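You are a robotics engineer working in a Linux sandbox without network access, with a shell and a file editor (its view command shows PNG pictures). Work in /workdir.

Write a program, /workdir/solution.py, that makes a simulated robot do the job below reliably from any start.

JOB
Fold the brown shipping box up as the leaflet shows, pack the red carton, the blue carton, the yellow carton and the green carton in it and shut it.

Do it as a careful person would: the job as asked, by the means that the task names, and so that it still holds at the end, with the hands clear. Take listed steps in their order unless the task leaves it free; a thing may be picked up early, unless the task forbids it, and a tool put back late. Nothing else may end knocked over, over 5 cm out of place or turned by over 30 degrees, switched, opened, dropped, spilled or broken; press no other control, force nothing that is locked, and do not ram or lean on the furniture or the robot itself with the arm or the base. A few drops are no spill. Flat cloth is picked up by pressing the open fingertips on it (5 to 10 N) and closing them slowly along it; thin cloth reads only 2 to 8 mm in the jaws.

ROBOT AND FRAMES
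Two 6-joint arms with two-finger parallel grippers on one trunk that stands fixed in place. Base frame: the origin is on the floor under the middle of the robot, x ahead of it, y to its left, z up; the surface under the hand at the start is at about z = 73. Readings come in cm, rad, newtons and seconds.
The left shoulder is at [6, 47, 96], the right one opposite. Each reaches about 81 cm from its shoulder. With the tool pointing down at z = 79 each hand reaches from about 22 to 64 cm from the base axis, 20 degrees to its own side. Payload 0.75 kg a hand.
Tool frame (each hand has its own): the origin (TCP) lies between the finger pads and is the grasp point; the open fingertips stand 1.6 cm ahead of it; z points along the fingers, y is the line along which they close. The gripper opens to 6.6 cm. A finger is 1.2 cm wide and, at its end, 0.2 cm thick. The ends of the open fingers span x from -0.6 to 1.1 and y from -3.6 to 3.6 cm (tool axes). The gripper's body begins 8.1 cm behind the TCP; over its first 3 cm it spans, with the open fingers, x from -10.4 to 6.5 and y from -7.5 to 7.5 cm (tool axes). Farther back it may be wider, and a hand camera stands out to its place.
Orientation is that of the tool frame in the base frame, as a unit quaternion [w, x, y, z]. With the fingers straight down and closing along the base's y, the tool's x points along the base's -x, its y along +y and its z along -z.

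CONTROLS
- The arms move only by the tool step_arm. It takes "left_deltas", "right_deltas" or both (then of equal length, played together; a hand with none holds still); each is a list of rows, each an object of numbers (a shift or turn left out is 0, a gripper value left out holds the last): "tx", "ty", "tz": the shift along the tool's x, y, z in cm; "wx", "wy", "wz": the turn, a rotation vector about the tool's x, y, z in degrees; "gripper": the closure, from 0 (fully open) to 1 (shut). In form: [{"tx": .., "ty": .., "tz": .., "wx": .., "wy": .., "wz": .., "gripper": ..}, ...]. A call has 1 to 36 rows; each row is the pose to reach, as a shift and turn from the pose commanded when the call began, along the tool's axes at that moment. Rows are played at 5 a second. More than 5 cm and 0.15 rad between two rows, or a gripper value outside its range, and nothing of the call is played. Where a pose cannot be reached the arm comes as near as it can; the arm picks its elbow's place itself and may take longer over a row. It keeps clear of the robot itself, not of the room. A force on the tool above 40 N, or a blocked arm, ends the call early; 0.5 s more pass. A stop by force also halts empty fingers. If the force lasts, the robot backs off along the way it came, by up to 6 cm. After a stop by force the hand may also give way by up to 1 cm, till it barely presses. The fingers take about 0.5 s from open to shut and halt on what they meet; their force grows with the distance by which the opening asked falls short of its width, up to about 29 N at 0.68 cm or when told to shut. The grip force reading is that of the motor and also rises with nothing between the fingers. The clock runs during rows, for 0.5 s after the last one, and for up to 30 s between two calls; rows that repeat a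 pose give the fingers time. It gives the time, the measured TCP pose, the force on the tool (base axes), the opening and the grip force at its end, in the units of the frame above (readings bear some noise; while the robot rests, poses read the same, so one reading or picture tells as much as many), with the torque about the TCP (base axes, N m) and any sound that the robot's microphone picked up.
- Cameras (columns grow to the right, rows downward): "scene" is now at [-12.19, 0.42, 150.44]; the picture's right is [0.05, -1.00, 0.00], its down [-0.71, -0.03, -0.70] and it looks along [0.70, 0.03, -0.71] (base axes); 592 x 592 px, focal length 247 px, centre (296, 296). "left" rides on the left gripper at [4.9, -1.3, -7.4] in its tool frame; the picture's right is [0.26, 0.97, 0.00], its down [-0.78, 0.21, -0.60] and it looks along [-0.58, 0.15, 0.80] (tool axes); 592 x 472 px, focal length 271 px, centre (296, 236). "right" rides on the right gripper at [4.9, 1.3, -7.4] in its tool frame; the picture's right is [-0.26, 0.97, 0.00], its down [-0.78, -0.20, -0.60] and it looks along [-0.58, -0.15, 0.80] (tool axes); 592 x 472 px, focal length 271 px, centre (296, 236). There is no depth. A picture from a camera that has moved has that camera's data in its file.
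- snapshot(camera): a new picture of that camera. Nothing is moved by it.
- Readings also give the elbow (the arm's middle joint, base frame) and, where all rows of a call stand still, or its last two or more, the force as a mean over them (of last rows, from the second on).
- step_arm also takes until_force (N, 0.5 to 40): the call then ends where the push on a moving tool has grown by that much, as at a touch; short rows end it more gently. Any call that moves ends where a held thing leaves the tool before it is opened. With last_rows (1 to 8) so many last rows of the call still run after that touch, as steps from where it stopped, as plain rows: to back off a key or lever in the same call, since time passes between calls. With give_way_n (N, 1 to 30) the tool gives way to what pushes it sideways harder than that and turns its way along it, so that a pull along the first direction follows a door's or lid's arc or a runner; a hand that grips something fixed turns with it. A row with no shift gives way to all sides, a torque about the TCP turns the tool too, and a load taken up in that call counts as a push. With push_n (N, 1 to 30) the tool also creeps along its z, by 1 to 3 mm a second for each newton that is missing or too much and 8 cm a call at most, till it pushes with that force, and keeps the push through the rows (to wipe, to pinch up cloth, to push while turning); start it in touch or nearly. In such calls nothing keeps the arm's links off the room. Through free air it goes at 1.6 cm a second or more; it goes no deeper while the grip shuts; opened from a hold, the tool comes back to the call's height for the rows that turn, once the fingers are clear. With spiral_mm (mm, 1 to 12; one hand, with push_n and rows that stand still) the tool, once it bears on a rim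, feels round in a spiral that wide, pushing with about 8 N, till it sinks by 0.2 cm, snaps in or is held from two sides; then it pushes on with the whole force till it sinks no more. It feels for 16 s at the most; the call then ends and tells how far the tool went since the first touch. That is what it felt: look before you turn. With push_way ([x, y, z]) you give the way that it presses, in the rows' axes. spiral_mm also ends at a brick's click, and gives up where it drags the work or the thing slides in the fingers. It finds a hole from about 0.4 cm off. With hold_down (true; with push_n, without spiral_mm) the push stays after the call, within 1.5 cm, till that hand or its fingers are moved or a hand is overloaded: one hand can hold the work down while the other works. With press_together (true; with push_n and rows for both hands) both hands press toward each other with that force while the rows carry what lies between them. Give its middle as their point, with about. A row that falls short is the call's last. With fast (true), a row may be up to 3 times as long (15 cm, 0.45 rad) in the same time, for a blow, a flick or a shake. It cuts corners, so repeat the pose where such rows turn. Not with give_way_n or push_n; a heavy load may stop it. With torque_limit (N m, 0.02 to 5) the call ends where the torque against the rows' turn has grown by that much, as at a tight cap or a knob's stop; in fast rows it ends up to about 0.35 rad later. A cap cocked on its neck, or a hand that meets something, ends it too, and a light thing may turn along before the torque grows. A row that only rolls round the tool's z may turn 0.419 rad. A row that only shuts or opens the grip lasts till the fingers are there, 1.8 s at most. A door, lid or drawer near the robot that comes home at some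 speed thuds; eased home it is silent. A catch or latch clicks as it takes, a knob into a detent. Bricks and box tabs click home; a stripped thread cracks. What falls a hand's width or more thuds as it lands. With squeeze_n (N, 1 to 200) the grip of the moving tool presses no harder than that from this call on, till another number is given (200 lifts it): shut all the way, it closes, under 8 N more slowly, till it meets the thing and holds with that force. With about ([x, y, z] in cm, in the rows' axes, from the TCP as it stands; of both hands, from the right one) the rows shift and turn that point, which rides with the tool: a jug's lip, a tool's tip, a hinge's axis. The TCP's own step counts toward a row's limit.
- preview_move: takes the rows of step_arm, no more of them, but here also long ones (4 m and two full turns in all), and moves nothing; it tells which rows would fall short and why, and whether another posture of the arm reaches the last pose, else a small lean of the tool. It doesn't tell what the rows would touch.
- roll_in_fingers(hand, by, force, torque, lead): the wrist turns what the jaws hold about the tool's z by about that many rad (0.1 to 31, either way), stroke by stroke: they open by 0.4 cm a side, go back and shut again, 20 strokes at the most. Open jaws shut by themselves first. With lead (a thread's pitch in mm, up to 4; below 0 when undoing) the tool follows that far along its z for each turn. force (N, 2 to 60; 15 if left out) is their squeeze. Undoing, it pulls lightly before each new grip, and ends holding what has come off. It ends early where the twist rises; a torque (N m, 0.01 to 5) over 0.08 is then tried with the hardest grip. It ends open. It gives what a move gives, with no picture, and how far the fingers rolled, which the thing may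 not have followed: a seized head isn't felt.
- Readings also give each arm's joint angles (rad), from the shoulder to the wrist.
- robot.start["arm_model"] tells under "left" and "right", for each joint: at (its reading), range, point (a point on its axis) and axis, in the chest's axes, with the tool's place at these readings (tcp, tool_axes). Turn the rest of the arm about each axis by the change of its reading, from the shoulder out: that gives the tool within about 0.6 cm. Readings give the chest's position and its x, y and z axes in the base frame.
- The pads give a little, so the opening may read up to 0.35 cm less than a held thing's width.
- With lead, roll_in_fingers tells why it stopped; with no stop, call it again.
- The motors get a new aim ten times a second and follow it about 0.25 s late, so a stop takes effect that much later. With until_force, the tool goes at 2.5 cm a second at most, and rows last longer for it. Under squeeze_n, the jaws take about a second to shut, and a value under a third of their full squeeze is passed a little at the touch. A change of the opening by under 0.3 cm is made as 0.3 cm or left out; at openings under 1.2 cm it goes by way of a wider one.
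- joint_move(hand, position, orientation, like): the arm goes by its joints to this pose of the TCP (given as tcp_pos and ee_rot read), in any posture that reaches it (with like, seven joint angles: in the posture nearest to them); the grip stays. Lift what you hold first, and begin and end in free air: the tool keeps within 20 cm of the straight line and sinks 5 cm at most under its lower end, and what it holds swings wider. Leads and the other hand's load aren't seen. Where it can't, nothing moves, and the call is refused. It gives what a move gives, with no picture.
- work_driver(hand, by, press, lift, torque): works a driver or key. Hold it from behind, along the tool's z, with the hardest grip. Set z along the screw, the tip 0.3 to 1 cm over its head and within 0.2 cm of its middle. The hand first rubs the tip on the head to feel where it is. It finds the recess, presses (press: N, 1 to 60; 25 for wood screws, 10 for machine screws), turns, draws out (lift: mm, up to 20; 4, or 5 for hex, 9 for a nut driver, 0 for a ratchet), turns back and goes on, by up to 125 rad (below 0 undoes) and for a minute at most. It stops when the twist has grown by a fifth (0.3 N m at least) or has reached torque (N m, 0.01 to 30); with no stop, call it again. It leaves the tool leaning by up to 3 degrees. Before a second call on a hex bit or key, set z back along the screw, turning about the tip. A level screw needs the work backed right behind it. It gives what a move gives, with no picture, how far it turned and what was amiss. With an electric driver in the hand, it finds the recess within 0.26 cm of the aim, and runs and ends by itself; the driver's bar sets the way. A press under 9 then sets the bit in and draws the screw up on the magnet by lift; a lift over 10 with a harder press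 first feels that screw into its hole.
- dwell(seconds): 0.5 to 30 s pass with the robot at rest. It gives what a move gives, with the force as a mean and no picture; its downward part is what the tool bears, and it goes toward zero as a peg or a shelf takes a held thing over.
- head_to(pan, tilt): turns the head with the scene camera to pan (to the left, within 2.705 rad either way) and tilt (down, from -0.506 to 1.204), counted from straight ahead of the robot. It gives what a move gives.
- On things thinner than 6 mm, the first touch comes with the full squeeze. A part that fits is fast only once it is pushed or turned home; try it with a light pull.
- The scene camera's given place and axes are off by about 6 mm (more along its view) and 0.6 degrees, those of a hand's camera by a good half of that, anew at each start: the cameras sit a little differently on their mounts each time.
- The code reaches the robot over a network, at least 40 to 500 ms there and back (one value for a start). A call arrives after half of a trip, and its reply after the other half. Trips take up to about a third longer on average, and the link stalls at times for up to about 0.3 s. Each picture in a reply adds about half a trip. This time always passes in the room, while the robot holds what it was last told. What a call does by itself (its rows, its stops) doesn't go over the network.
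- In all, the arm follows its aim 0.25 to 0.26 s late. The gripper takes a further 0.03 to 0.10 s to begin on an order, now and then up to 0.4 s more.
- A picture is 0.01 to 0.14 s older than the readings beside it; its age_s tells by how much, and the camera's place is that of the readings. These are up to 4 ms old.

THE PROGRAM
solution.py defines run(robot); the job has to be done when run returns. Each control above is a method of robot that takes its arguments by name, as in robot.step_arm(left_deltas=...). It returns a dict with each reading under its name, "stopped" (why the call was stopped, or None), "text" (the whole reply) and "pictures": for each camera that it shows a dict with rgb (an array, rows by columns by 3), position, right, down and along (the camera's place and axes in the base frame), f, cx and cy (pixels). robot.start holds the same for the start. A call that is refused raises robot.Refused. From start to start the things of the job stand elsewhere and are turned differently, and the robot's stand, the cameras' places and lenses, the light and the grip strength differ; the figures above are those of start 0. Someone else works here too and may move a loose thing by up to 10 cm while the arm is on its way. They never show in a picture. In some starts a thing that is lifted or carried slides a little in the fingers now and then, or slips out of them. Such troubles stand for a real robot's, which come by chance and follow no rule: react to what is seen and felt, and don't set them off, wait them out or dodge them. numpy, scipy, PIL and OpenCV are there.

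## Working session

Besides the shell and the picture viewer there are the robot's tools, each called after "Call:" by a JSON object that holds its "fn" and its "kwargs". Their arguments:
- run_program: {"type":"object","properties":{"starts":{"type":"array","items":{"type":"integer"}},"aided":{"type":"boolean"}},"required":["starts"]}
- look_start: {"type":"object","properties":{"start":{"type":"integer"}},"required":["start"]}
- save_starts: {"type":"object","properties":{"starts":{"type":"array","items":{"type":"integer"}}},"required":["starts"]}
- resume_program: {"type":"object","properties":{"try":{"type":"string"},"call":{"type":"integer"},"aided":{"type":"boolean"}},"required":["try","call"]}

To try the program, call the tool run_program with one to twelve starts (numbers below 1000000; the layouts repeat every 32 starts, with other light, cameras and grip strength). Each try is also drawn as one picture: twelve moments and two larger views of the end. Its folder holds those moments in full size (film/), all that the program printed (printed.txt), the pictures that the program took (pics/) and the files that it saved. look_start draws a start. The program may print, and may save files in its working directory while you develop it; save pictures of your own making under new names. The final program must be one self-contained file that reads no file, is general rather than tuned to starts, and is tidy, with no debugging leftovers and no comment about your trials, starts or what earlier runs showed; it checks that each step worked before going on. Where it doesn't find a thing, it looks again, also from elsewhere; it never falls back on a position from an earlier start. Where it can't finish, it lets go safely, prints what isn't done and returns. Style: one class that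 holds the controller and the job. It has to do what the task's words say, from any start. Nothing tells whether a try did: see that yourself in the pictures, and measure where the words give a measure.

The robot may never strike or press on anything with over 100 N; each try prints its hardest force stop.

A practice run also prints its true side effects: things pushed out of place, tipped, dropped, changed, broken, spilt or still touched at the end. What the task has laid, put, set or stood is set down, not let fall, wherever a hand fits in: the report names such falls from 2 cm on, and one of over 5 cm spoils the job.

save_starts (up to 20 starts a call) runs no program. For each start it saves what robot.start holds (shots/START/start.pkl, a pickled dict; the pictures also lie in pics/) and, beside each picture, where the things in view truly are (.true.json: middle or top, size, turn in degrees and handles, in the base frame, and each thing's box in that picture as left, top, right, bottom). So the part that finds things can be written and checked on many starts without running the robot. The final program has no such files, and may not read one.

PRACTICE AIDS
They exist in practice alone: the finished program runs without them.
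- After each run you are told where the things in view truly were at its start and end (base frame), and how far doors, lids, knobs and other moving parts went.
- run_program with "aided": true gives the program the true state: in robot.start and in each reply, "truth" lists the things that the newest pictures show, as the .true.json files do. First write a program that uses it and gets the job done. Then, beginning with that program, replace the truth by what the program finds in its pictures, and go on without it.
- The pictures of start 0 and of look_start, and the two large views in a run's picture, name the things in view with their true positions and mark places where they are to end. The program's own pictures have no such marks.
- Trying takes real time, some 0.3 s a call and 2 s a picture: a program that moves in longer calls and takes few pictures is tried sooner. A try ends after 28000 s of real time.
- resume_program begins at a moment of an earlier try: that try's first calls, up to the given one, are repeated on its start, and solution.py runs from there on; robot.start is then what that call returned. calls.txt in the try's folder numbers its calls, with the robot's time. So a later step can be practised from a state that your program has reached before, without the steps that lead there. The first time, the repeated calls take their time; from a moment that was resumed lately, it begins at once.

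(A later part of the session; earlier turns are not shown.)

Call:
{"fn": "run_program", "kwargs": {"starts": [33,35,36,37,38,40,41,42,50,53,58,62], "aided": true}}

```text
start 33: the program ran to its end; ended at 1572 s after 579 calls; force stops 1, the hardest at 40 N; side effects: none; picture: runs/083_start33/film.png
truly, at the start (base frame, cm): brown shipping box middle [34.8, 9.0, 73.1], turned -175.0 degrees; red carton middle [23.3, 41.7, 74.2], turned -160.0 degrees; brown shipping box inside top [34.8, 8.8, 73.3], turned -175.0 degrees; blue carton middle [35.0, 41.2, 74.2], turned 138.0 degrees; yellow carton middle [32.0, -32.4, 73.9], turned -172.0 degrees; green carton middle [53.6, -36.3, 74.1], turned 92.0 degrees; brown shipping box right back ear middle [23.7, -2.5, 73.1], turned to 0.0 degrees (shut 90.0, open 0.0); brown shipping box right lid wing middle [25.5, -12.8, 73.1], turned to 0.0 degrees (shut 90.0, open 0.0); brown shipping box back wall middle [35.7, -1.5, 73.1], turned to -0.0 degrees (shut 90.0, open 0.0); brown shipping box lid middle [36.5, -11.5, 73.1], turned to 0.0 degrees (shut 90.0, open 0.0); brown shipping box right side middle [22.8, 8.0, 73.1], turned to 0.0 degrees (shut 90.0, open 0.0); brown shipping box lid flap middle [37.3, -21.1, 73.1], turned to 0.0 degrees (shut 90.0, open 0.0); brown shipping box left lid wing middle [47.5, -10.9, 73.1], turned to 0.0 degrees (shut 90.0, open 0.0); brown shipping box left back ear middle [47.7, -0.5, 73.1], turned to 0.0 degrees (shut 90.0, open 0.0); brown shipping box left side middle [46.8, 10.0, 73.1], turned to 0.0 degrees (shut 90.0, open 0.0); brown shipping box right front ear middle [21.9, 18.7, 73.1], turned to -0.0 degrees (shut 90.0, open 0.0)
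truly, at the end (base frame, cm): brown shipping box middle [37.8, 0.9, 73.1], turned -179.0 degrees; red carton middle [23.3, 41.7, 74.2], turned -160.0 degrees; brown shipping box inside top [37.8, 0.7, 73.3], turned -179.0 degrees; blue carton middle [35.0, 41.2, 74.2], turned 138.0 degrees; yellow carton middle [38.1, -42.1, 73.9], turned 138.0 degrees; green carton middle [52.1, -42.4, 74.1], turned 93.0 degrees; brown shipping box lid flap middle [38.1, -28.1, 75.5], turned to 66.6 degrees (shut 90.0, open 0.0); brown shipping box right lid wing middle [29.0, -20.1, 75.4], turned to 95.3 degrees (shut 90.0, open 0.0); brown shipping box lid middle [38.0, -19.8, 73.5], turned to -1.2 degrees (shut 90.0, open 0.0); brown shipping box left lid wing middle [47.1, -19.9, 75.4], turned to 94.2 degrees (shut 90.0, open 0.0); brown shipping box wall top middle [37.7, 8.7, 78.0], turned to 87.2 degrees (shut 90.0, open 0.0); brown shipping box right front ear middle [30.9, 8.6, 75.6], turned to 89.6 degrees (shut 90.0, open 0.0); brown shipping box front wall middle [37.7, 9.1, 75.6], turned to 89.4 degrees (shut 90.0, open 0.0); brown shipping box inner wall middle [37.7, 8.3, 75.6], turned to 92.0 degrees (shut 90.0, open 0.0); brown shipping box right back ear middle [30.9, -7.1, 75.6], turned to 88.7 degrees (shut 90.0, open 0.0); brown shipping box back wall middle [37.9, -9.7, 73.2], turned to 2.4 degrees (shut 90.0, open 0.0)
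truly, parts that move: brown shipping box right back ear turns from 90 (shut) to 0 (open) degrees: 0 at the start, -34.1 to 154.1 on the way, 88.7 at the end; brown shipping box right lid wing turns from 90 (shut) to 0 (open) degrees: 0 at the start, 0 to 170.2 on the way, 95.3 at the end; brown shipping box back wall turns from 90 (shut) to 0 (open) degrees: -0 at the start, -0.8 to 34.1 on the way, 2.4 at the end; brown shipping box lid turns from 90 (shut) to 0 (open) degrees: 0 at the start, -1.9 to 11.8 on the way, -1.2 at the end; brown shipping box right side turns from 90 (shut) to 0 (open) degrees: 0 at the start, 0 to 148.8 on the way, 89.2 at the end; brown shipping box lid flap turns from 90 (shut) to 0 (open) degrees: 0 at the start, 0 to 75.7 on the way, 66.6 at the end; brown shipping box left lid wing turns from 90 (shut) to 0 (open) degrees: 0 at the start, 0 to 167.9 on the way, 94.2 at the end; brown shipping box left back ear turns from 90 (shut) to 0 (open) degrees: 0 at the start, -22.5 to 150.9 on the way, 88.5 at the end
== 32 making room t=96 real 125 | [ 34.8   9.  185. ] t0 
== 69 raising the side walls t=176 real 228 | [ 34.8   9.  185. ] t0 
TROUBLE 115 stopped in row 4 (left hand): the force on the tool passed its limit at 40 N (the readings
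raising the near wall: stopped in row 4 (left hand): the force on the tool passed its limit at 40 N (the readings are from after the stop); the commanded pose is now the measured one
== 266 folding the ears in t=723 real 1089 | [ 36.8   6.1 183. ] t0 nW=86 nfe=-12 nbe=-12 fW=85 ffe=-6 fbe=-6
== 345 rolling the front wall t=958 real 1515 | [ 37.6   0.8 177. ] t0 nW=87 nfe=90 nbe=91 fW=85 ffe=90 fbe=89
== 408 folding the wings and the flap t=1115 real 1752 | [ 39.8   1.8 177. ] t0 fr=89 top=89 in=90 nW=89 nfe=90 nbe=88 fW=89 ffe=90? fbe=86
== 492 packing the cartons t=1358 real 2228 | [ 40.2   4.6 184. ] t0 fr=90 top=89 in=91 bk=2 flap=67? nW=89 nfe=90 nbe=89 nwg=95? fW=89 ffe=90 fbe=89 fwg=94?
TROUBLE 532 a pose was out of reach
packing the red carton: a pose was out of reach
TROUBLE 545 a pose was out of reach
packing the red carton: a pose was out of reach
TROUBLE 558 a pose was out of reach
packing the red carton: a pose was out of reach
TROUBLE 571 a pose was out of reach
packing the red carton: a pose was out of reach
TROUBLE 579 packing the red carton did not succeed
end 579 real 2450 cpu 62 {'joint_move': array([10.  , 14.12]), 'step_arm': array([ 432.  , 2086.25]), 'snapshot': array([131.  , 229.44]), 'dwell': array([ 6.  , 59.63])} | [ 37.8   0.9 181. ] t0 fr=89 top=87 in=92 bk=2 flap=67 nW=89? nfe=90? nbe=89 nwg=95 fW=89? ffe=90? fbe=88 fwg=94 | err [-0.19 -0.3  -0.7 ] bk=-1/2 lid=2/-1

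start 35: the program ran to its end; ended at 1499 s after 671 calls; force stops 0; side effects: none; picture: runs/083_start35/film.png
truly, at the start (base frame, cm): brown shipping box middle [44.2, 9.6, 73.1], turned 146.0 degrees; red carton middle [28.1, 25.9, 74.2], turned 93.0 degrees; brown shipping box inside top [44.1, 9.5, 73.3], turned 146.0 degrees; blue carton middle [33.9, 35.0, 74.2], turned -121.0 degrees; yellow carton middle [31.0, -33.3, 73.9], turned 157.0 degrees; green carton middle [53.1, -13.5, 74.1], turned 34.0 degrees; brown shipping box lid middle [32.7, -7.5, 73.1], turned to 0.0 degrees (shut 90.0, open 0.0); brown shipping box back wall middle [38.3, 0.8, 73.1], turned to -0.0 degrees (shut 90.0, open 0.0); brown shipping box left lid wing middle [41.7, -13.9, 73.1], turned to 0.0 degrees (shut 90.0, open 0.0); brown shipping box lid flap middle [27.4, -15.5, 73.1], turned to 0.0 degrees (shut 90.0, open 0.0); brown shipping box right lid wing middle [23.4, -1.7, 73.1], turned to 0.0 degrees (shut 90.0, open 0.0); brown shipping box left back ear middle [48.4, -5.8, 73.1], turned to 0.0 degrees (shut 90.0, open 0.0); brown shipping box right back ear middle [28.3, 7.6, 73.1], turned to 0.0 degrees (shut 90.0, open 0.0); brown shipping box right side middle [34.2, 16.3, 73.1], turned to 0.0 degrees (shut 90.0, open 0.0); brown shipping box right front ear middle [40.1, 25.2, 73.1], turned to -0.0 degrees (shut 90.0, open 0.0); brown shipping box left side middle [54.2, 2.9, 73.1], turned to 0.0 degrees (shut 90.0, open 0.0)
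truly, at the end (base frame, cm): brown shipping box inside top [39.8, 14.9, 73.3], turned -177.0 degrees; brown shipping box wall top middle [39.4, 23.0, 78.0], turned to 88.9 degrees (shut 90.0, open 0.0); brown shipping box front wall middle [39.4, 23.3, 75.6], turned to 89.4 degrees (shut 90.0, open 0.0); brown shipping box inner wall middle [39.4, 22.6, 75.6], turned to 90.3 degrees (shut 90.0, open 0.0); brown shipping box lid flap middle [39.4, 22.2, 75.3], turned to 87.2 degrees (shut 90.0, open 0.0); brown shipping box right side middle [30.1, 14.6, 75.6], turned to 89.5 degrees (shut 90.0, open 0.0); brown shipping box right lid wing middle [30.7, 14.4, 75.8], turned to 94.8 degrees (shut 90.0, open 0.0); brown shipping box lid middle [39.8, 14.6, 77.6], turned to 92.9 degrees (shut 90.0, open 0.0); brown shipping box left side middle [49.4, 15.6, 75.6], turned to 89.5 degrees (shut 90.0, open 0.0); brown shipping box back wall middle [40.2, 6.9, 75.6], turned to 89.5 degrees (shut 90.0, open 0.0)
truly, parts that move: brown shipping box lid turns from 90 (shut) to 0 (open) degrees: 0 at the start, -0.3 to 92.9 on the way, 92.9 at the end; brown shipping box back wall turns from 90 (shut) to 0 (open) degrees: -0 at the start, -1.1 to 90.5 on the way, 89.5 at the end; brown shipping box left lid wing turns from 90 (shut) to 0 (open) degrees: 0 at the start, 0 to 172 on the way, 96.2 at the end; brown shipping box lid flap turns from 90 (shut) to 0 (open) degrees: 0 at the start, 0 to 100.6 on the way, 87.2 at the end; brown shipping box right lid wing turns from 90 (shut) to 0 (open) degrees: 0 at the start, 0 to 170.1 on the way, 94.8 at the end; brown shipping box left back ear turns from 90 (shut) to 0 (open) degrees: 0 at the start, -25 to 150.4 on the way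, 89.6 at the end; brown shipping box right back ear turns from 90 (shut) to 0 (open) degrees: 0 at the start, -29.3 to 154.5 on the way, 90 at the end; brown shipping box right side turns from 90 (shut) to 0 (open) degrees: 0 at the start, 0 to 148.4 on the way, 89.5 at the end
== 32 making room t=86 real 114 | [ 44.2   9.6 146. ] t0 
== 84 raising the side walls t=174 real 243 | [ 44.2   9.6 146. ] t0 
== 288 folding the ears in t=642 real 1002 | [ 37.5   6.  180. ] t0 nW=86 nfe=-11 nbe=-11 fW=83 ffe=-8 fbe=-8
== 367 rolling the front wall t=840 real 1381 | [ 37.8   0.5 177. ] t0 nW=86 nfe=90 nbe=90 fW=84 ffe=89 fbe=88
== 430 folding the wings and the flap t=968 real 1600 | [ 39.8   1.2 177. ] t0 fr=89 top=90 in=89 nW=89 nfe=90 nbe=88 fW=89 ffe=90? fbe=87
== 514 packing the cartons t=1171 real 2022 | [ 40.1   4.3 184. ] t0 fr=90 top=90 in=91 bk=2 lid=2? flap=66? nW=89 nfe=90 nbe=88 nwg=95? fW=89 ffe=90 fbe=88 fwg=96?
== 602 shutting the lid t=1345 real 2239 | [ 37.7   0.6 180. ] t0 fr=89 top=88 in=92 bk=3 lid=3 flap=66 nW=89? nfe=90? nbe=88 nwg=95 fW=89? ffe=90? fbe=88 fwg=96
The box is folded, packed and shut.
end 671 real 2469 cpu 73 {'joint_move': array([4.  , 4.53]), 'step_arm': array([ 514.  , 2137.51]), 'snapshot': array([146.  , 196.17]), 'dwell': array([ 7.  , 58.49])} | [ 39.8  15.1 183. ] t0 fr=89 top=89 in=90 bk=90? lid=93 flap=87 nW=90 nfe=90 nbe=90 nwg=95 fW=90? ffe=90 fbe=90? fwg=96? | err [-0.17  0.08 -0.3 ] lid=89/93 flap=71/87

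start 36: the program ran to its end; ended at 1714 s after 691 calls; force stops 0; side effects: none; picture: runs/083_start36/film.png
truly, at the start (base frame, cm): brown shipping box middle [41.6, 16.4, 73.1], turned 162.0 degrees; red carton middle [66.5, 36.0, 74.2], turned 97.0 degrees; brown shipping box inside top [41.6, 16.2, 73.3], turned 162.0 degrees; blue carton middle [62.5, 48.6, 74.2], turned -124.0 degrees; yellow carton middle [61.6, -26.4, 73.9], turned -39.0 degrees; green carton middle [40.8, -24.0, 74.1], turned -104.0 degrees; brown shipping box right lid wing middle [24.7, -0.1, 73.1], turned to 0.0 degrees (shut 90.0, open 0.0); brown shipping box lid middle [35.3, -3.2, 73.1], turned to 0.0 degrees (shut 90.0, open 0.0); brown shipping box lid flap middle [32.3, -12.4, 73.1], turned to 0.0 degrees (shut 90.0, open 0.0); brown shipping box right back ear middle [26.9, 10.1, 73.1], turned to 0.0 degrees (shut 90.0, open 0.0); brown shipping box back wall middle [38.4, 6.3, 73.1], turned to -0.0 degrees (shut 90.0, open 0.0); brown shipping box left lid wing middle [45.7, -6.9, 73.1], turned to 0.0 degrees (shut 90.0, open 0.0); brown shipping box left back ear middle [49.9, 2.7, 73.1], turned to 0.0 degrees (shut 90.0, open 0.0); brown shipping box right side middle [30.1, 20.1, 73.1], turned to 0.0 degrees (shut 90.0, open 0.0)
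truly, at the end (base frame, cm): brown shipping box middle [39.1, 15.2, 73.1], turned -178.0 degrees; brown shipping box inside top [39.1, 15.0, 73.3], turned -178.0 degrees; brown shipping box wall top middle [38.8, 23.0, 78.0], turned to 89.1 degrees (shut 90.0, open 0.0); brown shipping box front wall middle [38.8, 23.3, 75.6], turned to 89.4 degrees (shut 90.0, open 0.0); brown shipping box inner wall middle [38.8, 22.6, 75.6], turned to 90.0 degrees (shut 90.0, open 0.0); brown shipping box lid flap middle [38.8, 22.2, 75.5], turned to 85.4 degrees (shut 90.0, open 0.0); brown shipping box right side middle [29.4, 14.8, 75.6], turned to 89.6 degrees (shut 90.0, open 0.0); brown shipping box right lid wing middle [30.0, 14.4, 75.8], turned to 91.8 degrees (shut 90.0, open 0.0); brown shipping box lid middle [39.1, 14.5, 77.7], turned to 94.3 degrees (shut 90.0, open 0.0); brown shipping box left side middle [48.8, 15.5, 75.6], turned to 89.6 degrees (shut 90.0, open 0.0); brown shipping box back wall middle [39.4, 6.9, 75.6], turned to 87.6 degrees (shut 90.0, open 0.0)
truly, parts that move: brown shipping box right lid wing turns from 90 (shut) to 0 (open) degrees: 0 at the start, 0 to 164.1 on the way, 91.8 at the end; brown shipping box lid turns from 90 (shut) to 0 (open) degrees: 0 at the start, -1.8 to 94.3 on the way, 94.3 at the end; brown shipping box lid flap turns from 90 (shut) to 0 (open) degrees: 0 at the start, 0 to 102.7 on the way, 85.4 at the end; brown shipping box right back ear turns from 90 (shut) to 0 (open) degrees: 0 at the start, -26.8 to 154 on the way, 90.1 at the end; brown shipping box back wall turns from 90 (shut) to 0 (open) degrees: -0 at the start, -0.8 to 90.5 on the way, 87.6 at the end; brown shipping box left lid wing turns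 from 90 (shut) to 0 (open) degrees: 0 at the start, 0 to 169.5 on the way, 94.6 at the end; brown shipping box left back ear turns from 90 (shut) to 0 (open) degrees: 0 at the start, -27.8 to 150.8 on the way, 89.4 at the end; brown shipping box right side turns from 90 (shut) to 0 (open) degrees: 0 at the start, 0 to 146.3 on the way, 89.6 at the end
== 32 making room t=94 real 114 | [ 41.6  16.4 162. ] t0 
== 115 raising the side walls t=262 real 350 | [ 41.6  16.4 162. ] t0 
== 315 folding the ears in t=775 real 1123 | [ 37.    6.3 181. ] t0 nW=84 nfe=-9 nbe=-9 fW=86 ffe=-9 fbe=-9
== 394 rolling the front wall t=992 real 1497 | [ 37.1   0.5 177. ] t0 nW=85 nfe=90 nbe=90 fW=86 ffe=90 fbe=89
== 457 folding the wings and the flap t=1136 real 1706 | [ 39.3   2.  177. ] t0 fr=89 top=90 in=90 nW=89 nfe=90 nbe=89 fW=89 ffe=90 fbe=88
== 541 packing the cartons t=1361 real 2140 | [ 39.5   4.3 183. ] t0 fr=90 top=90 in=91 bk=2 flap=67? nW=89 nfe=90? nbe=89 nwg=92 fW=89 ffe=90 fbe=88 fwg=95?
== 623 shutting the lid t=1545 real 2340 | [ 37.3   0.7 180. ] t0 fr=89 top=87 in=92 bk=2 flap=66 nW=89? nfe=90? nbe=89 nwg=92 fW=89? ffe=90? fbe=88 fwg=95
The box is folded, packed and shut.
end 691 real 2594 cpu 78 {'joint_move': array([2.  , 2.16]), 'step_arm': array([ 529.  , 2224.08]), 'snapshot': array([153.  , 234.23]), 'dwell': array([ 7.  , 56.37])} | [ 39.1  15.2 182. ] t0 fr=89 top=89 in=90 bk=88? lid=94 flap=85 nW=90 nfe=90? nbe=90? nwg=92 fW=90 ffe=90 fbe=89? fwg=95 | err [ 0.4  -0.38 -0.04] flap=65/85

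start 37: the program ran to its end; ended at 1405 s after 624 calls; force stops 0; side effects: none; picture: runs/083_start37/film.png
truly, at the start (base frame, cm): brown shipping box middle [39.6, 15.7, 73.1], turned 150.0 degrees; red carton middle [44.5, 42.2, 74.2], turned 179.0 degrees; brown shipping box inside top [39.5, 15.6, 73.3], turned 150.0 degrees; blue carton middle [28.8, 42.1, 74.2], turned -91.0 degrees; yellow carton middle [39.1, -36.4, 73.9], turned 158.0 degrees; green carton middle [57.2, -17.5, 74.1], turned 138.0 degrees; brown shipping box lid middle [29.3, -2.1, 73.1], turned to 0.0 degrees (shut 90.0, open 0.0); brown shipping box lid flap middle [24.5, -10.5, 73.1], turned to 0.0 degrees (shut 90.0, open 0.0); brown shipping box left lid wing middle [38.7, -7.9, 73.1], turned to 0.0 degrees (shut 90.0, open 0.0); brown shipping box right lid wing middle [19.5, 3.1, 73.1], turned to 0.0 degrees (shut 90.0, open 0.0); brown shipping box back wall middle [34.3, 6.6, 73.1], turned to -0.0 degrees (shut 90.0, open 0.0); brown shipping box right front ear middle [34.5, 31.1, 73.1], turned to -0.0 degrees (shut 90.0, open 0.0); brown shipping box left back ear middle [44.8, 0.6, 73.1], turned to 0.0 degrees (shut 90.0, open 0.0); brown shipping box inner wall middle [47.6, 29.6, 73.1], turned to 0.0 degrees (shut 90.0, open 0.0); brown shipping box wall top middle [46.2, 27.3, 73.1], turned to -0.0 degrees (shut 90.0, open 0.0); brown shipping box front wall middle [44.9, 24.9, 73.1], turned to -0.0 degrees (shut 90.0, open 0.0)
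truly, at the end (base frame, cm): brown shipping box middle [39.5, 15.3, 73.1], turned -176.0 degrees; brown shipping box inside top [39.5, 15.1, 73.3], turned -176.0 degrees; brown shipping box wall top middle [39.0, 23.1, 78.0], turned to 88.4 degrees (shut 90.0, open 0.0); brown shipping box front wall middle [39.0, 23.5, 75.6], turned to 89.4 degrees (shut 90.0, open 0.0); brown shipping box inner wall middle [39.1, 22.7, 75.6], turned to 90.8 degrees (shut 90.0, open 0.0); brown shipping box lid flap middle [39.1, 22.3, 75.3], turned to 85.4 degrees (shut 90.0, open 0.0); brown shipping box right side middle [29.9, 14.7, 75.6], turned to 89.6 degrees (shut 90.0, open 0.0); brown shipping box right lid wing middle [30.5, 14.3, 75.8], turned to 94.2 degrees (shut 90.0, open 0.0); brown shipping box lid middle [39.6, 14.6, 77.6], turned to 94.4 degrees (shut 90.0, open 0.0); brown shipping box left side middle [49.2, 15.9, 75.6], turned to 89.6 degrees (shut 90.0, open 0.0); brown shipping box back wall middle [40.1, 7.1, 75.6], turned to 88.0 degrees (shut 90.0, open 0.0)
truly, parts that move: brown shipping box lid turns from 90 (shut) to 0 (open) degrees: 0 at the start, -2.4 to 94.4 on the way, 94.4 at the end; brown shipping box lid flap turns from 90 (shut) to 0 (open) degrees: 0 at the start, 0 to 96.6 on the way, 85.4 at the end; brown shipping box left lid wing turns from 90 (shut) to 0 (open) degrees: 0 at the start, 0 to 172 on the way, 94.8 at the end; brown shipping box right lid wing turns from 90 (shut) to 0 (open) degrees: 0 at the start, 0 to 169.8 on the way, 94.2 at the end; brown shipping box back wall turns from 90 (shut) to 0 (open) degrees: -0 at the start, -0.7 to 90.5 on the way, 88 at the end; brown shipping box right front ear turns from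 90 (shut) to 0 (open) degrees: -0 at the start, -27.8 to 153.5 on the way, 89.6 at the end; brown shipping box left back ear turns from 90 (shut) to 0 (open) degrees: 0 at the start, -28.1 to 151.2 on the way, 89.4 at the end; brown shipping box inner wall turns from 90 (shut) to 0 (open) degrees: 0 at the start, 0 to 108.9 on the way, 90.8 at the end
== 32 making room t=81 real 107 | [ 39.6  15.7 150. ] t0 
== 69 raising the side walls t=148 real 206 | [ 39.6  15.7 150. ] t0 
== 248 folding the ears in t=565 real 857 | [ 35.8   6.3 181. ] t0 nW=84 nfe=-9 nbe=-9 fW=84 ffe=-10 fbe=-10
== 327 rolling the front wall t=760 real 1221 | [ 37.6   1.1 178. ] t0 nW=85 nfe=90 nbe=90 fW=85 ffe=90 fbe=89
== 390 folding the wings and the flap t=887 real 1444 | [ 39.9   1.7 178. ] t0 fr=89 top=89 in=90 nW=89 nfe=90 nbe=88 fW=89 ffe=90? fbe=88
== 474 packing the cartons t=1093 real 1871 | [ 39.9   4.8 184. ] t0 fr=90 top=89 in=91 bk=2 lid=-2? flap=67? nW=89 nfe=90 nbe=89 nwg=94? fW=89 ffe=90 fbe=88 fwg=95?
== 556 shutting the lid t=1256 real 2085 | [ 37.6   1.  181. ] t0 fr=89 top=88 in=92 bk=2 lid=-2 flap=67 nW=89? nfe=90? nbe=89 nwg=94 fW=89? ffe=90? fbe=88 fwg=95
The box is folded, packed and shut.
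end 624 real 2304 cpu 72 {'joint_move': array([4.  , 3.92]), 'step_arm': array([ 478.  , 1991.64]), 'snapshot': array([135.  , 183.19]), 'dwell': array([ 7.  , 53.74])} | [ 39.5  15.3 184. ] t0 fr=89 top=88 in=91 bk=88? lid=94 flap=85 nW=90 nfe=90? nbe=89? nwg=94 fW=90 ffe=90 fbe=89? fwg=95 | err [ 0.29 -0.5  -0.98] lid=91/94 flap=67/85

start 38: the program ran to its end; ended at 1539 s after 652 calls; force stops 0; side effects: none; picture: runs/083_start38/film.png
truly, at the start (base frame, cm): brown shipping box middle [44.1, 11.1, 73.1], turned 141.0 degrees; red carton middle [46.6, 38.6, 74.2], turned -163.0 degrees; brown shipping box inside top [44.0, 11.0, 73.3], turned 141.0 degrees; blue carton middle [38.0, 48.9, 74.2], turned -125.0 degrees; yellow carton middle [39.7, -25.2, 73.9], turned 135.0 degrees; green carton middle [56.2, -22.9, 74.1], turned -99.0 degrees; brown shipping box right front ear middle [41.5, 27.1, 73.1], turned to -0.0 degrees (shut 90.0, open 0.0); brown shipping box inner wall middle [54.2, 23.6, 73.1], turned to 0.0 degrees (shut 90.0, open 0.0); brown shipping box wall top middle [52.5, 21.5, 73.1], turned to -0.0 degrees (shut 90.0, open 0.0); brown shipping box lid middle [31.2, -4.9, 73.1], turned to 0.0 degrees (shut 90.0, open 0.0); brown shipping box front wall middle [50.8, 19.3, 73.1], turned to -0.0 degrees (shut 90.0, open 0.0); brown shipping box back wall middle [37.5, 2.9, 73.1], turned to -0.0 degrees (shut 90.0, open 0.0); brown shipping box left lid wing middle [39.6, -12.1, 73.1], turned to 0.0 degrees (shut 90.0, open 0.0); brown shipping box lid flap middle [25.1, -12.4, 73.1], turned to 0.0 degrees (shut 90.0, open 0.0); brown shipping box left back ear middle [46.9, -4.6, 73.1], turned to 0.0 degrees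 (shut 90.0, open 0.0); brown shipping box right lid wing middle [22.4, 1.8, 73.1], turned to 0.0 degrees (shut 90.0, open 0.0)
truly, at the end (base frame, cm): brown shipping box middle [39.6, 15.1, 73.1], turned -178.0 degrees; brown shipping box inside top [39.6, 14.9, 73.3], turned -178.0 degrees; brown shipping box wall top middle [39.3, 22.9, 78.0], turned to 89.2 degrees (shut 90.0, open 0.0); brown shipping box front wall middle [39.2, 23.2, 75.6], turned to 89.4 degrees (shut 90.0, open 0.0); brown shipping box inner wall middle [39.3, 22.5, 75.6], turned to 89.9 degrees (shut 90.0, open 0.0); brown shipping box lid flap middle [39.3, 22.1, 75.6], turned to 85.7 degrees (shut 90.0, open 0.0); brown shipping box right side middle [29.9, 14.7, 75.6], turned to 89.5 degrees (shut 90.0, open 0.0); brown shipping box right lid wing middle [30.5, 14.2, 75.9], turned to 93.7 degrees (shut 90.0, open 0.0); brown shipping box lid middle [39.6, 14.4, 77.7], turned to 94.0 degrees (shut 90.0, open 0.0); brown shipping box left side middle [49.2, 15.5, 75.6], turned to 89.5 degrees (shut 90.0, open 0.0); brown shipping box back wall middle [39.9, 6.8, 75.6], turned to 87.5 degrees (shut 90.0, open 0.0)
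truly, parts that move: brown shipping box right front ear turns from 90 (shut) to 0 (open) degrees: -0 at the start, -36.1 to 153.8 on the way, 89.6 at the end; brown shipping box inner wall turns from 90 (shut) to 0 (open) degrees: 0 at the start, 0 to 108.9 on the way, 89.9 at the end; brown shipping box wall top turns from 90 (shut) to 0 (open) degrees: -0 at the start, -0 to 97.2 on the way, 89.2 at the end; brown shipping box lid turns from 90 (shut) to 0 (open) degrees: 0 at the start, -0.4 to 94 on the way, 94 at the end; brown shipping box front wall turns from 90 (shut) to 0 (open) degrees: -0 at the start, -0.1 to 90.5 on the way, 89.4 at the end; brown shipping box back wall turns from 90 (shut) to 0 (open) degrees: -0 at the start, -0.8 to 90.5 on the way, 87.5 at the end; brown shipping box left lid wing turns from 90 (shut) to 0 (open) degrees: 0 at the start, 0 to 171.1 on the way, 94.5 at the end; brown shipping box lid flap turns from 90 (shut) to 0 (open) degrees: 0 at the start, 0 to 101.5 on the way, 85.7 at the end
== 32 making room t=77 real 102 | [ 44.1  11.1 141. ] t0 
== 69 raising the side walls t=146 real 197 | [ 44.1  11.1 141. ] t0 
== 280 folding the ears in t=656 real 980 | [ 38.2   6.1 179. ] t0 nW=87 nfe=-14 nbe=-15 fW=87 ffe=-12 fbe=-13
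== 347 rolling the front wall t=839 real 1324 | [ 37.3   0.3 177. ] t0 nW=87 nfe=90 nbe=90 fW=87 ffe=90 fbe=89
== 410 folding the wings and the flap t=974 real 1544 | [ 39.6   1.1 177. ] t0 fr=89 top=90 in=89 nW=89 nfe=90 nbe=89 fW=89 ffe=90? fbe=88
== 495 packing the cartons t=1193 real 1981 | [ 39.6   3.8 183. ] t0 fr=90 top=90 in=90 bk=2 lid=2? flap=66? nW=89 nfe=90 nbe=89 nwg=94? fW=89 ffe=90 fbe=88 fwg=95?
== 584 shutting the lid t=1381 real 2205 | [ 37.4   0.4 180. ] t0 fr=89 top=88 in=91 bk=3 lid=3 flap=66 nW=89? nfe=90? nbe=89 nwg=94 fW=89? ffe=90? fbe=88 fwg=95
The box is folded, packed and shut.
end 652 real 2433 cpu 68 {'joint_move': array([4.  , 4.17]), 'step_arm': array([ 500.  , 2102.89]), 'snapshot': array([141.  , 201.07]), 'dwell': array([ 7.  , 57.21])} | [ 39.6  15.1 182. ] t0 fr=89 top=89 in=90 bk=88? lid=94 flap=86 nW=90 nfe=90? nbe=89? nwg=94 fW=90 ffe=90 fbe=89? fwg=94 | err [0.16 0.11 0.95] bk=85/88 lid=108/94 flap=57/86

start 40: the program ran to its end; ended at 1465 s after 676 calls; force stops 0; side effects: none; picture: runs/083_start40/film.png
truly, at the start (base frame, cm): brown shipping box middle [41.8, -2.9, 73.1], turned -15.0 degrees; red carton middle [30.4, 24.7, 74.2], turned -174.0 degrees; brown shipping box inside top [41.8, -2.7, 73.3], turned -15.0 degrees; blue carton middle [33.3, 42.9, 74.2], turned 74.0 degrees; yellow carton middle [56.9, -26.1, 73.9], turned -92.0 degrees; green carton middle [53.4, -39.1, 74.1], turned -14.0 degrees; brown shipping box left lid wing middle [36.4, 20.1, 73.1], turned to 0.0 degrees (shut 90.0, open 0.0); brown shipping box lid middle [47.0, 17.0, 73.1], turned to 0.0 degrees (shut 90.0, open 0.0); brown shipping box left back ear middle [32.8, 10.3, 73.1], turned to 0.0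 degrees (shut 90.0, open 0.0); brown shipping box back wall middle [44.4, 7.3, 73.1], turned to -0.0 degrees (shut 90.0, open 0.0); brown shipping box lid flap middle [49.4, 26.3, 73.1], turned to 0.0 degrees (shut 90.0, open 0.0); brown shipping box left side middle [30.1, 0.1, 73.1], turned to 0.0 degrees (shut 90.0, open 0.0); brown shipping box right lid wing middle [57.8, 14.5, 73.1], turned to 0.0 degrees (shut 90.0, open 0.0); brown shipping box wall top middle [38.4, -15.8, 73.1], turned to -0.0 degrees (shut 90.0, open 0.0); brown shipping box inner wall middle [37.7, -18.4, 73.1], turned to 0.0 degrees (shut 90.0, open 0.0); brown shipping box front wall middle [39.1, -13.1, 73.1], turned to -0.0 degrees (shut 90.0, open 0.0)
truly, at the end (base frame, cm): brown shipping box middle [40.2, -15.3, 73.1], turned -2.0 degrees; red carton middle [43.5, -12.6, 74.5], turned 178.0 degrees; brown shipping box inside top [40.2, -15.1, 73.3], turned -2.0 degrees; blue carton middle [37.3, -12.1, 74.5], turned 177.0 degrees; yellow carton middle [44.2, -18.6, 74.2], turned -2.0 degrees; green carton middle [36.7, -18.3, 74.4], turned -2.0 degrees; brown shipping box wall top middle [39.8, -23.1, 78.0], turned to 89.3 degrees (shut 90.0, open 0.0); brown shipping box left front ear middle [33.1, -22.8, 75.6], turned to 89.6 degrees (shut 90.0, open 0.0); brown shipping box front wall middle [39.8, -23.4, 75.6], turned to 89.4 degrees (shut 90.0, open 0.0); brown shipping box inner wall middle [39.9, -22.7, 75.6], turned to 89.9 degrees (shut 90.0, open 0.0); brown shipping box lid flap middle [39.9, -22.4, 75.3], turned to 88.1 degrees (shut 90.0, open 0.0); brown shipping box left side middle [30.5, -14.8, 75.6], turned to 89.4 degrees (shut 90.0, open 0.0); brown shipping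 box left lid wing middle [31.2, -14.6, 75.8], turned to 95.3 degrees (shut 90.0, open 0.0); brown shipping box lid middle [40.2, -14.8, 77.6], turned to 92.1 degrees (shut 90.0, open 0.0); brown shipping box right front ear middle [46.6, -23.4, 75.6], turned to 89.6 degrees (shut 90.0, open 0.0); brown shipping box right lid wing middle [49.2, -15.4, 75.8], turned to 94.1 degrees (shut 90.0, open 0.0)
truly, parts that move: brown shipping box left lid wing turns from 90 (shut) to 0 (open) degrees: 0 at the start, 0 to 168.7 on the way, 95.3 at the end; brown shipping box lid turns from 90 (shut) to 0 (open) degrees: 0 at the start, -1.7 to 92.1 on the way, 92.1 at the end; brown shipping box left back ear turns from 90 (shut) to 0 (open) degrees: 0 at the start, -27.2 to 154 on the way, 89.8 at the end; brown shipping box back wall turns from 90 (shut) to 0 (open) degrees: -0 at the start, -1.2 to 90.5 on the way, 90.3 at the end; brown shipping box lid flap turns from 90 (shut) to 0 (open) degrees: 0 at the start, 0 to 105.6 on the way, 88.1 at the end; brown shipping box left side turns from 90 (shut) to 0 (open) degrees: 0 at the start, 0 to 147.3 on the way, 89.4 at the end; brown shipping box right lid wing turns from 90 (shut) to 0 (open) degrees: 0 at the start, 0 to 170.4 on the way, 94.1 at the end; brown shipping box wall top turns from 90 (shut) to 0 (open) degrees: -0 at the start, -0 to 96.7 on the way, 89.3 at the end
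== 32 making room t=87 real 122 | [ 41.8   2.9 195. ] t0 
== 69 raising the side walls t=149 real 216 | [ 41.8   2.9 195. ] t0 
== 288 folding the ears in t=628 real 1014 | [ 38.8   6.2 181. ] t0 nW=84 nfe=-10 nbe=-10 fW=87 ffe=-12 fbe=-12
== 355 rolling the front wall t=801 real 1361 | [ 38.6   0.7 177. ] t0 nW=85 nfe=90 nbe=90 fW=87 ffe=89 fbe=89
== 421 folding the wings and the flap t=929 real 1590 | [ 41.   1. 177.] t0 fr=89 top=89 in=90 nW=89 nfe=90 nbe=90 fW=89 ffe=90? fbe=89
== 521 packing the cartons t=1162 real 2092 | [ 40.5   3.7 179. ] t0 fr=90 top=89 in=91 bk=2 flap=70 nW=89 nfe=90? nbe=90 nwg=95 fW=89 ffe=90? fbe=89 fwg=94?
== 605 shutting the lid t=1315 real 2284 | [ 38.5   0.8 181. ] t0 fr=89 top=87 in=92 bk=3 flap=70 nW=89? nfe=90? nbe=90 nwg=95 fW=89? ffe=90? fbe=89 fwg=94
The box is folded, packed and shut.
end 676 real 2520 cpu 79 {'joint_move': array([8.  , 8.77]), 'step_arm': array([ 509.  , 2172.25]), 'snapshot': array([152.  , 203.45]), 'dwell': array([ 7.  , 57.68])} | [ 40.2  15.3 182. ] t0 fr=89 top=89 in=90 bk=90? lid=92 flap=88 nW=89 nfe=90 nbe=90? nwg=95 fW=89? ffe=90 fbe=90? fwg=94 | err [-0.78 -0.32 -0.08] lid=88/92 flap=73/88

start 41: the program ran to its end; ended at 1577 s after 673 calls; force stops 0; side effects: none; picture: runs/083_start41/film.png
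truly, at the start (base frame, cm): brown shipping box middle [39.0, 15.7, 73.1], turned 164.0 degrees; red carton middle [33.9, 45.6, 74.2], turned 113.0 degrees; brown shipping box inside top [38.9, 15.6, 73.3], turned 164.0 degrees; blue carton middle [57.9, 37.3, 74.2], turned 1.0 degrees; yellow carton middle [33.3, -22.2, 73.9], turned -108.0 degrees; green carton middle [56.4, -32.1, 74.1], turned -90.0 degrees; brown shipping box front wall middle [41.9, 25.9, 73.1], turned to -0.0 degrees (shut 90.0, open 0.0); brown shipping box right front ear middle [30.4, 29.4, 73.1], turned to -0.0 degrees (shut 90.0, open 0.0); brown shipping box wall top middle [42.7, 28.5, 73.1], turned to -0.0 degrees (shut 90.0, open 0.0); brown shipping box inner wall middle [43.4, 31.1, 73.1], turned to -0.0 degrees (shut 90.0, open 0.0); brown shipping box right side middle [27.4, 19.1, 73.1], turned to 0.0 degrees (shut 90.0, open 0.0); brown shipping box lid middle [33.3, -4.1, 73.1], turned to -0.0 degrees (shut 90.0, open 0.0); brown shipping box right lid wing middle [22.6, -1.3, 73.1], turned to 0.0 degrees (shut 90.0, open 0.0); brown shipping box lid flap middle [30.6, -13.3, 73.1], turned to 0.0 degrees (shut 90.0, open 0.0); brown shipping box back wall middle [36.0, 5.6, 73.1], turned to -0.0 degrees (shut 90.0, open 0.0); brown shipping box right back ear middle [24.5, 9.0, 73.1], turned to 0.0 degrees (shut 90.0, open 0.0)
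truly, at the end (base frame, cm): brown shipping box inside top [39.9, 15.1, 73.3], turned -178.0 degrees; brown shipping box wall top middle [39.6, 23.1, 78.0], turned to 89.1 degrees (shut 90.0, open 0.0); brown shipping box front wall middle [39.5, 23.5, 75.6], turned to 89.4 degrees (shut 90.0, open 0.0); brown shipping box inner wall middle [39.6, 22.7, 75.6], turned to 90.1 degrees (shut 90.0, open 0.0); brown shipping box lid flap middle [39.6, 22.4, 75.3], turned to 87.7 degrees (shut 90.0, open 0.0); brown shipping box right side middle [30.2, 14.9, 75.6], turned to 89.4 degrees (shut 90.0, open 0.0); brown shipping box right lid wing middle [30.8, 14.6, 75.8], turned to 94.2 degrees (shut 90.0, open 0.0); brown shipping box lid middle [39.9, 14.8, 77.6], turned to 92.5 degrees (shut 90.0, open 0.0); brown shipping box left side middle [49.5, 15.7, 75.6], turned to 89.4 degrees (shut 90.0, open 0.0); brown shipping box back wall middle [40.2, 7.1, 75.6], turned to 90.0 degrees (shut 90.0, open 0.0)
truly, parts that move: brown shipping box front wall turns from 90 (shut) to 0 (open) degrees: -0 at the start, -0.1 to 90.5 on the way, 89.4 at the end; brown shipping box right front ear turns from 90 (shut) to 0 (open) degrees: -0 at the start, -27.8 to 154.4 on the way, 89.6 at the end; brown shipping box wall top turns from 90 (shut) to 0 (open) degrees: -0 at the start, -0 to 97.4 on the way, 89.1 at the end; brown shipping box inner wall turns from 90 (shut) to 0 (open) degrees: -0 at the start, -0 to 109.8 on the way, 90.1 at the end; brown shipping box right side turns from 90 (shut) to 0 (open) degrees: 0 at the start, 0 to 147.6 on the way, 89.4 at the end; brown shipping box lid turns from 90 (shut) to 0 (open) degrees: -0 at the start, -0.3 to 92.5 on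 the way, 92.5 at the end; brown shipping box right lid wing turns from 90 (shut) to 0 (open) degrees: 0 at the start, 0 to 169.7 on the way, 94.2 at the end; brown shipping box lid flap turns from 90 (shut) to 0 (open) degrees: 0 at the start, 0 to 103.5 on the way, 87.7 at the end
== 32 making room t=90 real 115 | [ 39.   15.7 164. ] t0 
== 84 raising the side walls t=181 real 239 | [ 39.   15.7 164. ] t0 
== 297 folding the ears in t=685 real 1012 | [ 37.9   6.  180. ] t0 nW=85 nfe=-10 nbe=-10 fW=87 ffe=-11 fbe=-12
== 375 rolling the front wall t=892 real 1377 | [ 37.8   0.3 177. ] t0 nW=86 nfe=90 nbe=90 fW=87 ffe=90 fbe=89
== 438 folding the wings and the flap t=1029 real 1595 | [ 39.9   1.7 177. ] t0 fr=89 top=89 in=90 nW=89 nfe=90 nbe=89 fW=89 ffe=90? fbe=88
== 523 packing the cartons t=1247 real 2028 | [ 40.2   4.3 183. ] t0 fr=90 top=89 in=91 bk=2 flap=70? nW=89 nfe=90 nbe=89 nwg=94? fW=89 ffe=90 fbe=88 fwg=95?
== 605 shutting the lid t=1419 real 2226 | [ 37.9   0.8 181. ] t0 fr=89 top=87 in=92 bk=3 flap=70 nW=89? nfe=90? nbe=89 nwg=94 fW=89? ffe=90? fbe=88 fwg=95
The box is folded, packed and shut.
end 673 real 2454 cpu 68 {'joint_move': array([6.  , 6.41]), 'step_arm': array([ 515.  , 2108.74]), 'snapshot': array([145.  , 214.25]), 'dwell': array([ 7.  , 57.18])} | [ 39.9  15.3 182. ] t0 fr=89 top=89 in=90 bk=90? lid=92 flap=88 nW=89 nfe=90? nbe=90 nwg=94 fW=89? ffe=90 fbe=90? fwg=95 | err [-0.27 -0.15  0.22] lid=109/92 flap=56/88

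start 42: the program ran to its end; ended at 1644 s after 673 calls; force stops 0; side effects: none; picture: runs/083_start42/film.png
truly, at the start (base frame, cm): brown shipping box middle [42.4, 10.7, 73.1], turned 146.0 degrees; red carton middle [34.3, 38.6, 74.2], turned 138.0 degrees; brown shipping box inside top [42.3, 10.6, 73.3], turned 146.0 degrees; blue carton middle [52.8, 44.8, 74.2], turned -143.0 degrees; yellow carton middle [54.6, -25.9, 73.9], turned 74.0 degrees; green carton middle [45.8, -20.8, 74.1], turned -176.0 degrees; brown shipping box lid middle [30.8, -6.3, 73.1], turned to -0.0 degrees (shut 90.0, open 0.0); brown shipping box left lid wing middle [39.8, -12.8, 73.1], turned to 0.0 degrees (shut 90.0, open 0.0); brown shipping box right side middle [32.4, 17.5, 73.1], turned to 0.0 degrees (shut 90.0, open 0.0); brown shipping box right front ear middle [38.4, 26.4, 73.1], turned to -0.0 degrees (shut 90.0, open 0.0); brown shipping box back wall middle [36.4, 2.0, 73.1], turned to -0.0 degrees (shut 90.0, open 0.0); brown shipping box lid flap middle [25.4, -14.3, 73.1], turned to 0.0 degrees (shut 90.0, open 0.0); brown shipping box left back ear middle [46.4, -4.7, 73.1], turned to 0.0 degrees (shut 90.0, open 0.0); brown shipping box front wall middle [48.3, 19.5, 73.1], turned to -0.0 degrees (shut 90.0, open 0.0); brown shipping box right lid wing middle [21.5, -0.4, 73.1], turned to 0.0 degrees (shut 90.0, open 0.0); brown shipping box wall top middle [49.8, 21.8, 73.1], turned to -0.0 degrees (shut 90.0, open 0.0)
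truly, at the end (base frame, cm): brown shipping box middle [39.5, 15.6, 73.1], turned -177.0 degrees; brown shipping box inside top [39.5, 15.4, 73.3], turned -177.0 degrees; brown shipping box wall top middle [39.0, 23.4, 78.0], turned to 88.9 degrees (shut 90.0, open 0.0); brown shipping box front wall middle [39.0, 23.7, 75.6], turned to 89.4 degrees (shut 90.0, open 0.0); brown shipping box inner wall middle [39.0, 23.0, 75.6], turned to 90.2 degrees (shut 90.0, open 0.0); brown shipping box lid flap middle [39.1, 22.6, 75.3], turned to 86.5 degrees (shut 90.0, open 0.0); brown shipping box right side middle [29.8, 15.0, 75.6], turned to 89.5 degrees (shut 90.0, open 0.0); brown shipping box right lid wing middle [30.5, 14.7, 75.8], turned to 95.7 degrees (shut 90.0, open 0.0); brown shipping box lid middle [39.5, 15.0, 77.6], turned to 93.5 degrees (shut 90.0, open 0.0); brown shipping box left side middle [49.1, 16.1, 75.6], turned to 89.5 degrees (shut 90.0, open 0.0); brown shipping box back wall middle [39.9, 7.4, 75.6], turned to 89.0 degrees (shut 90.0, open 0.0)
truly, parts that move: brown shipping box lid turns from 90 (shut) to 0 (open) degrees: -0 at the start, -1.8 to 93.5 on the way, 93.5 at the end; brown shipping box left lid wing turns from 90 (shut) to 0 (open) degrees: 0 at the start, 0 to 170.9 on the way, 95.3 at the end; brown shipping box right side turns from 90 (shut) to 0 (open) degrees: 0 at the start, 0 to 148.4 on the way, 89.5 at the end; brown shipping box right front ear turns from 90 (shut) to 0 (open) degrees: -0 at the start, -28.4 to 153.9 on the way, 89.6 at the end; brown shipping box back wall turns from 90 (shut) to 0 (open) degrees: -0 at the start, -0.6 to 90.5 on the way, 89 at the end; brown shipping box lid flap turns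 from 90 (shut) to 0 (open) degrees: 0 at the start, 0 to 100.9 on the way, 86.5 at the end; brown shipping box left back ear turns from 90 (shut) to 0 (open) degrees: 0 at the start, -27.8 to 152.9 on the way, 89.5 at the end; brown shipping box front wall turns from 90 (shut) to 0 (open) degrees: -0 at the start, -0.1 to 90.5 on the way, 89.4 at the end
== 32 making room t=92 real 122 | [ 42.4  10.7 146. ] t0 
== 69 raising the side walls t=169 real 228 | [ 42.4  10.7 146. ] t0 
== 283 folding the ears in t=692 real 1064 | [ 37.3   6.1 181. ] t0 nW=85 nfe=-10 nbe=-10 fW=85 ffe=-9 fbe=-10
== 362 rolling the front wall t=905 real 1460 | [ 37.6   0.9 177. ] t0 nW=86 nfe=90 nbe=91 fW=85 ffe=90 fbe=90
== 425 folding the wings and the flap t=1045 real 1684 | [ 39.4   1.9 177. ] t0 fr=89 top=89 in=90 nW=89 nfe=90 nbe=89 fW=89 ffe=90? fbe=89
== 512 packing the cartons t=1276 real 2150 | [ 39.5   4.1 180. ] t0 fr=90 top=90 in=91 bk=2 flap=66? nW=89 nfe=90 nbe=89 nwg=96? fW=89 ffe=90 fbe=89 fwg=96?
== 595 shutting the lid t=1453 real 2357 | [ 37.6   1.1 181. ] t0 fr=89 top=88 in=92 bk=3 flap=66 nW=89? nfe=90? nbe=89 nwg=96 fW=89? ffe=90? fbe=89 fwg=96
TROUBLE 645 the box is not where it was
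shutting the lid: the box is not where it was
The box is folded, packed and shut.
end 673 real 2642 cpu 74 {'joint_move': array([ 8. , 10.8]), 'step_arm': array([ 512.  , 2278.42]), 'snapshot': array([146.  , 223.42]), 'dwell': array([ 7.  , 57.44])} | [ 39.5  15.6 183. ] t0 fr=89 top=89 in=90 bk=89? lid=94 flap=86 nW=90 nfe=90? nbe=90? nwg=96 fW=90 ffe=90 fbe=90? fwg=95 | err [ 0.21 -0.54 -0.28] flap=68/86

start 50: the program ran to its end; ended at 264 s after 90 calls; force stops 0; side effects: none; picture: runs/083_start50/film.png
truly, at the start (base frame, cm): brown shipping box middle [43.3, 4.3, 73.1], turned -173.0 degrees; red carton middle [39.8, 41.3, 74.2], turned 152.0 degrees; brown shipping box inside top [43.3, 4.1, 73.3], turned -173.0 degrees; blue carton middle [65.8, 40.5, 74.2], turned 91.0 degrees; yellow carton middle [38.4, -38.5, 73.9], turned -8.0 degrees; green carton middle [59.6, -33.8, 74.1], turned 32.0 degrees; brown shipping box inner wall middle [41.4, 20.2, 73.1], turned to 0.0 degrees (shut 90.0, open 0.0); brown shipping box wall top middle [41.7, 17.5, 73.1], turned to -0.0 degrees (shut 90.0, open 0.0); brown shipping box front wall middle [42.1, 14.8, 73.1], turned to -0.0 degrees (shut 90.0, open 0.0); brown shipping box right front ear middle [30.1, 13.6, 73.1], turned to -0.0 degrees (shut 90.0, open 0.0); brown shipping box left front ear middle [54.0, 16.3, 73.1], turned to -0.0 degrees (shut 90.0, open 0.0); brown shipping box right side middle [31.3, 2.9, 73.1], turned to 0.0 degrees (shut 90.0, open 0.0); brown shipping box left side middle [55.3, 5.7, 73.1], turned to 0.0 degrees (shut 90.0, open 0.0); brown shipping box right back ear middle [32.5, -7.6, 73.1], turned to 0.0 degrees (shut 90.0, open 0.0);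 brown shipping box right lid wing middle [34.7, -17.8, 73.1], turned to 0.0 degrees (shut 90.0, open 0.0); brown shipping box back wall middle [44.5, -6.2, 73.1], turned to -0.0 degrees (shut 90.0, open 0.0)
truly, at the end (base frame, cm): brown shipping box middle [43.3, 4.3, 73.1], turned -173.0 degrees; red carton middle [39.8, 41.3, 74.2], turned 152.0 degrees; brown shipping box inside top [43.3, 4.1, 73.3], turned -173.0 degrees; blue carton middle [65.8, 40.5, 74.2], turned 91.0 degrees; yellow carton middle [38.4, -38.5, 73.9], turned -8.0 degrees; green carton middle [59.6, -33.8, 74.1], turned 32.0 degrees; brown shipping box right lid wing middle [34.7, -17.8, 73.1], turned to 0.0 degrees (shut 90.0, open 0.0); brown shipping box inner wall middle [41.4, 20.2, 73.1], turned to 0.0 degrees (shut 90.0, open 0.0); brown shipping box lid flap middle [46.8, -25.7, 73.1], turned to 0.0 degrees (shut 90.0, open 0.0); brown shipping box wall top middle [41.7, 17.5, 73.1], turned to -0.0 degrees (shut 90.0, open 0.0); brown shipping box right front ear middle [30.1, 13.6, 73.1], turned to -0.0 degrees (shut 90.0, open 0.0); brown shipping box front wall middle [42.1, 14.8, 73.1], turned to -0.0 degrees (shut 90.0, open 0.0); brown shipping box lid middle [45.7, -16.2, 73.1], turned to 0.0 degrees (shut 90.0, open 0.0); brown shipping box right back ear middle [32.5, -7.6, 73.1], turned to 0.0 degrees (shut 90.0, open 0.0); brown shipping box left front ear middle [54.0, 16.3, 73.1], turned to -0.0 degrees (shut 90.0, open 0.0); brown shipping box right side middle [31.3, 2.9, 73.1], turned to 0.0 degrees (shut 90.0, open 0.0)
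truly, parts that move: brown shipping box inner wall turns from 90 (shut) to 0 (open) degrees: 0 at the start, 0 to 0 on the way, 0 at the end; brown shipping box wall top turns from 90 (shut) to 0 (open) degrees: -0 at the start, -0 to -0 on the way, -0 at the end; brown shipping box front wall turns from 90 (shut) to 0 (open) degrees: -0 at the start, -0 to -0 on the way, -0 at the end; brown shipping box right front ear turns from 90 (shut) to 0 (open) degrees: -0 at the start, -0 to -0 on the way, -0 at the end; brown shipping box left front ear turns from 90 (shut) to 0 (open) degrees: -0 at the start, -0 to -0 on the way, -0 at the end; brown shipping box right side turns from 90 (shut) to 0 (open) degrees: 0 at the start, 0 to 0 on the way, 0 at the end; brown shipping box left side turns from 90 (shut) to 0 (open) degrees: 0 at the start, 0 to 0 on the way, 0 at the end; brown shipping box right back ear turns from 90 (shut) to 0 (open) degrees: 0 at the start, 0 to 0 on the way, 0 at the end
Stopped, as the views of the flat box do not agree. Not done: making room, raising the side walls, folding the ears in, rolling the front wall, folding the wings and the flap, packing the cartons, shutting the lid.
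end 90 real 351 cpu 16 {'joint_move': array([2.  , 1.86]), 'step_arm': array([ 44.  , 260.76]), 'snapshot': array([44.  , 72.32])} | [ 43.3   4.3 187. ] t0  | err [ 0.1   0.49 -0.2 ]

start 53: the program ran to its end; ended at 2031 s after 849 calls; force stops 0; side effects: none; picture: runs/083_start53/film.png
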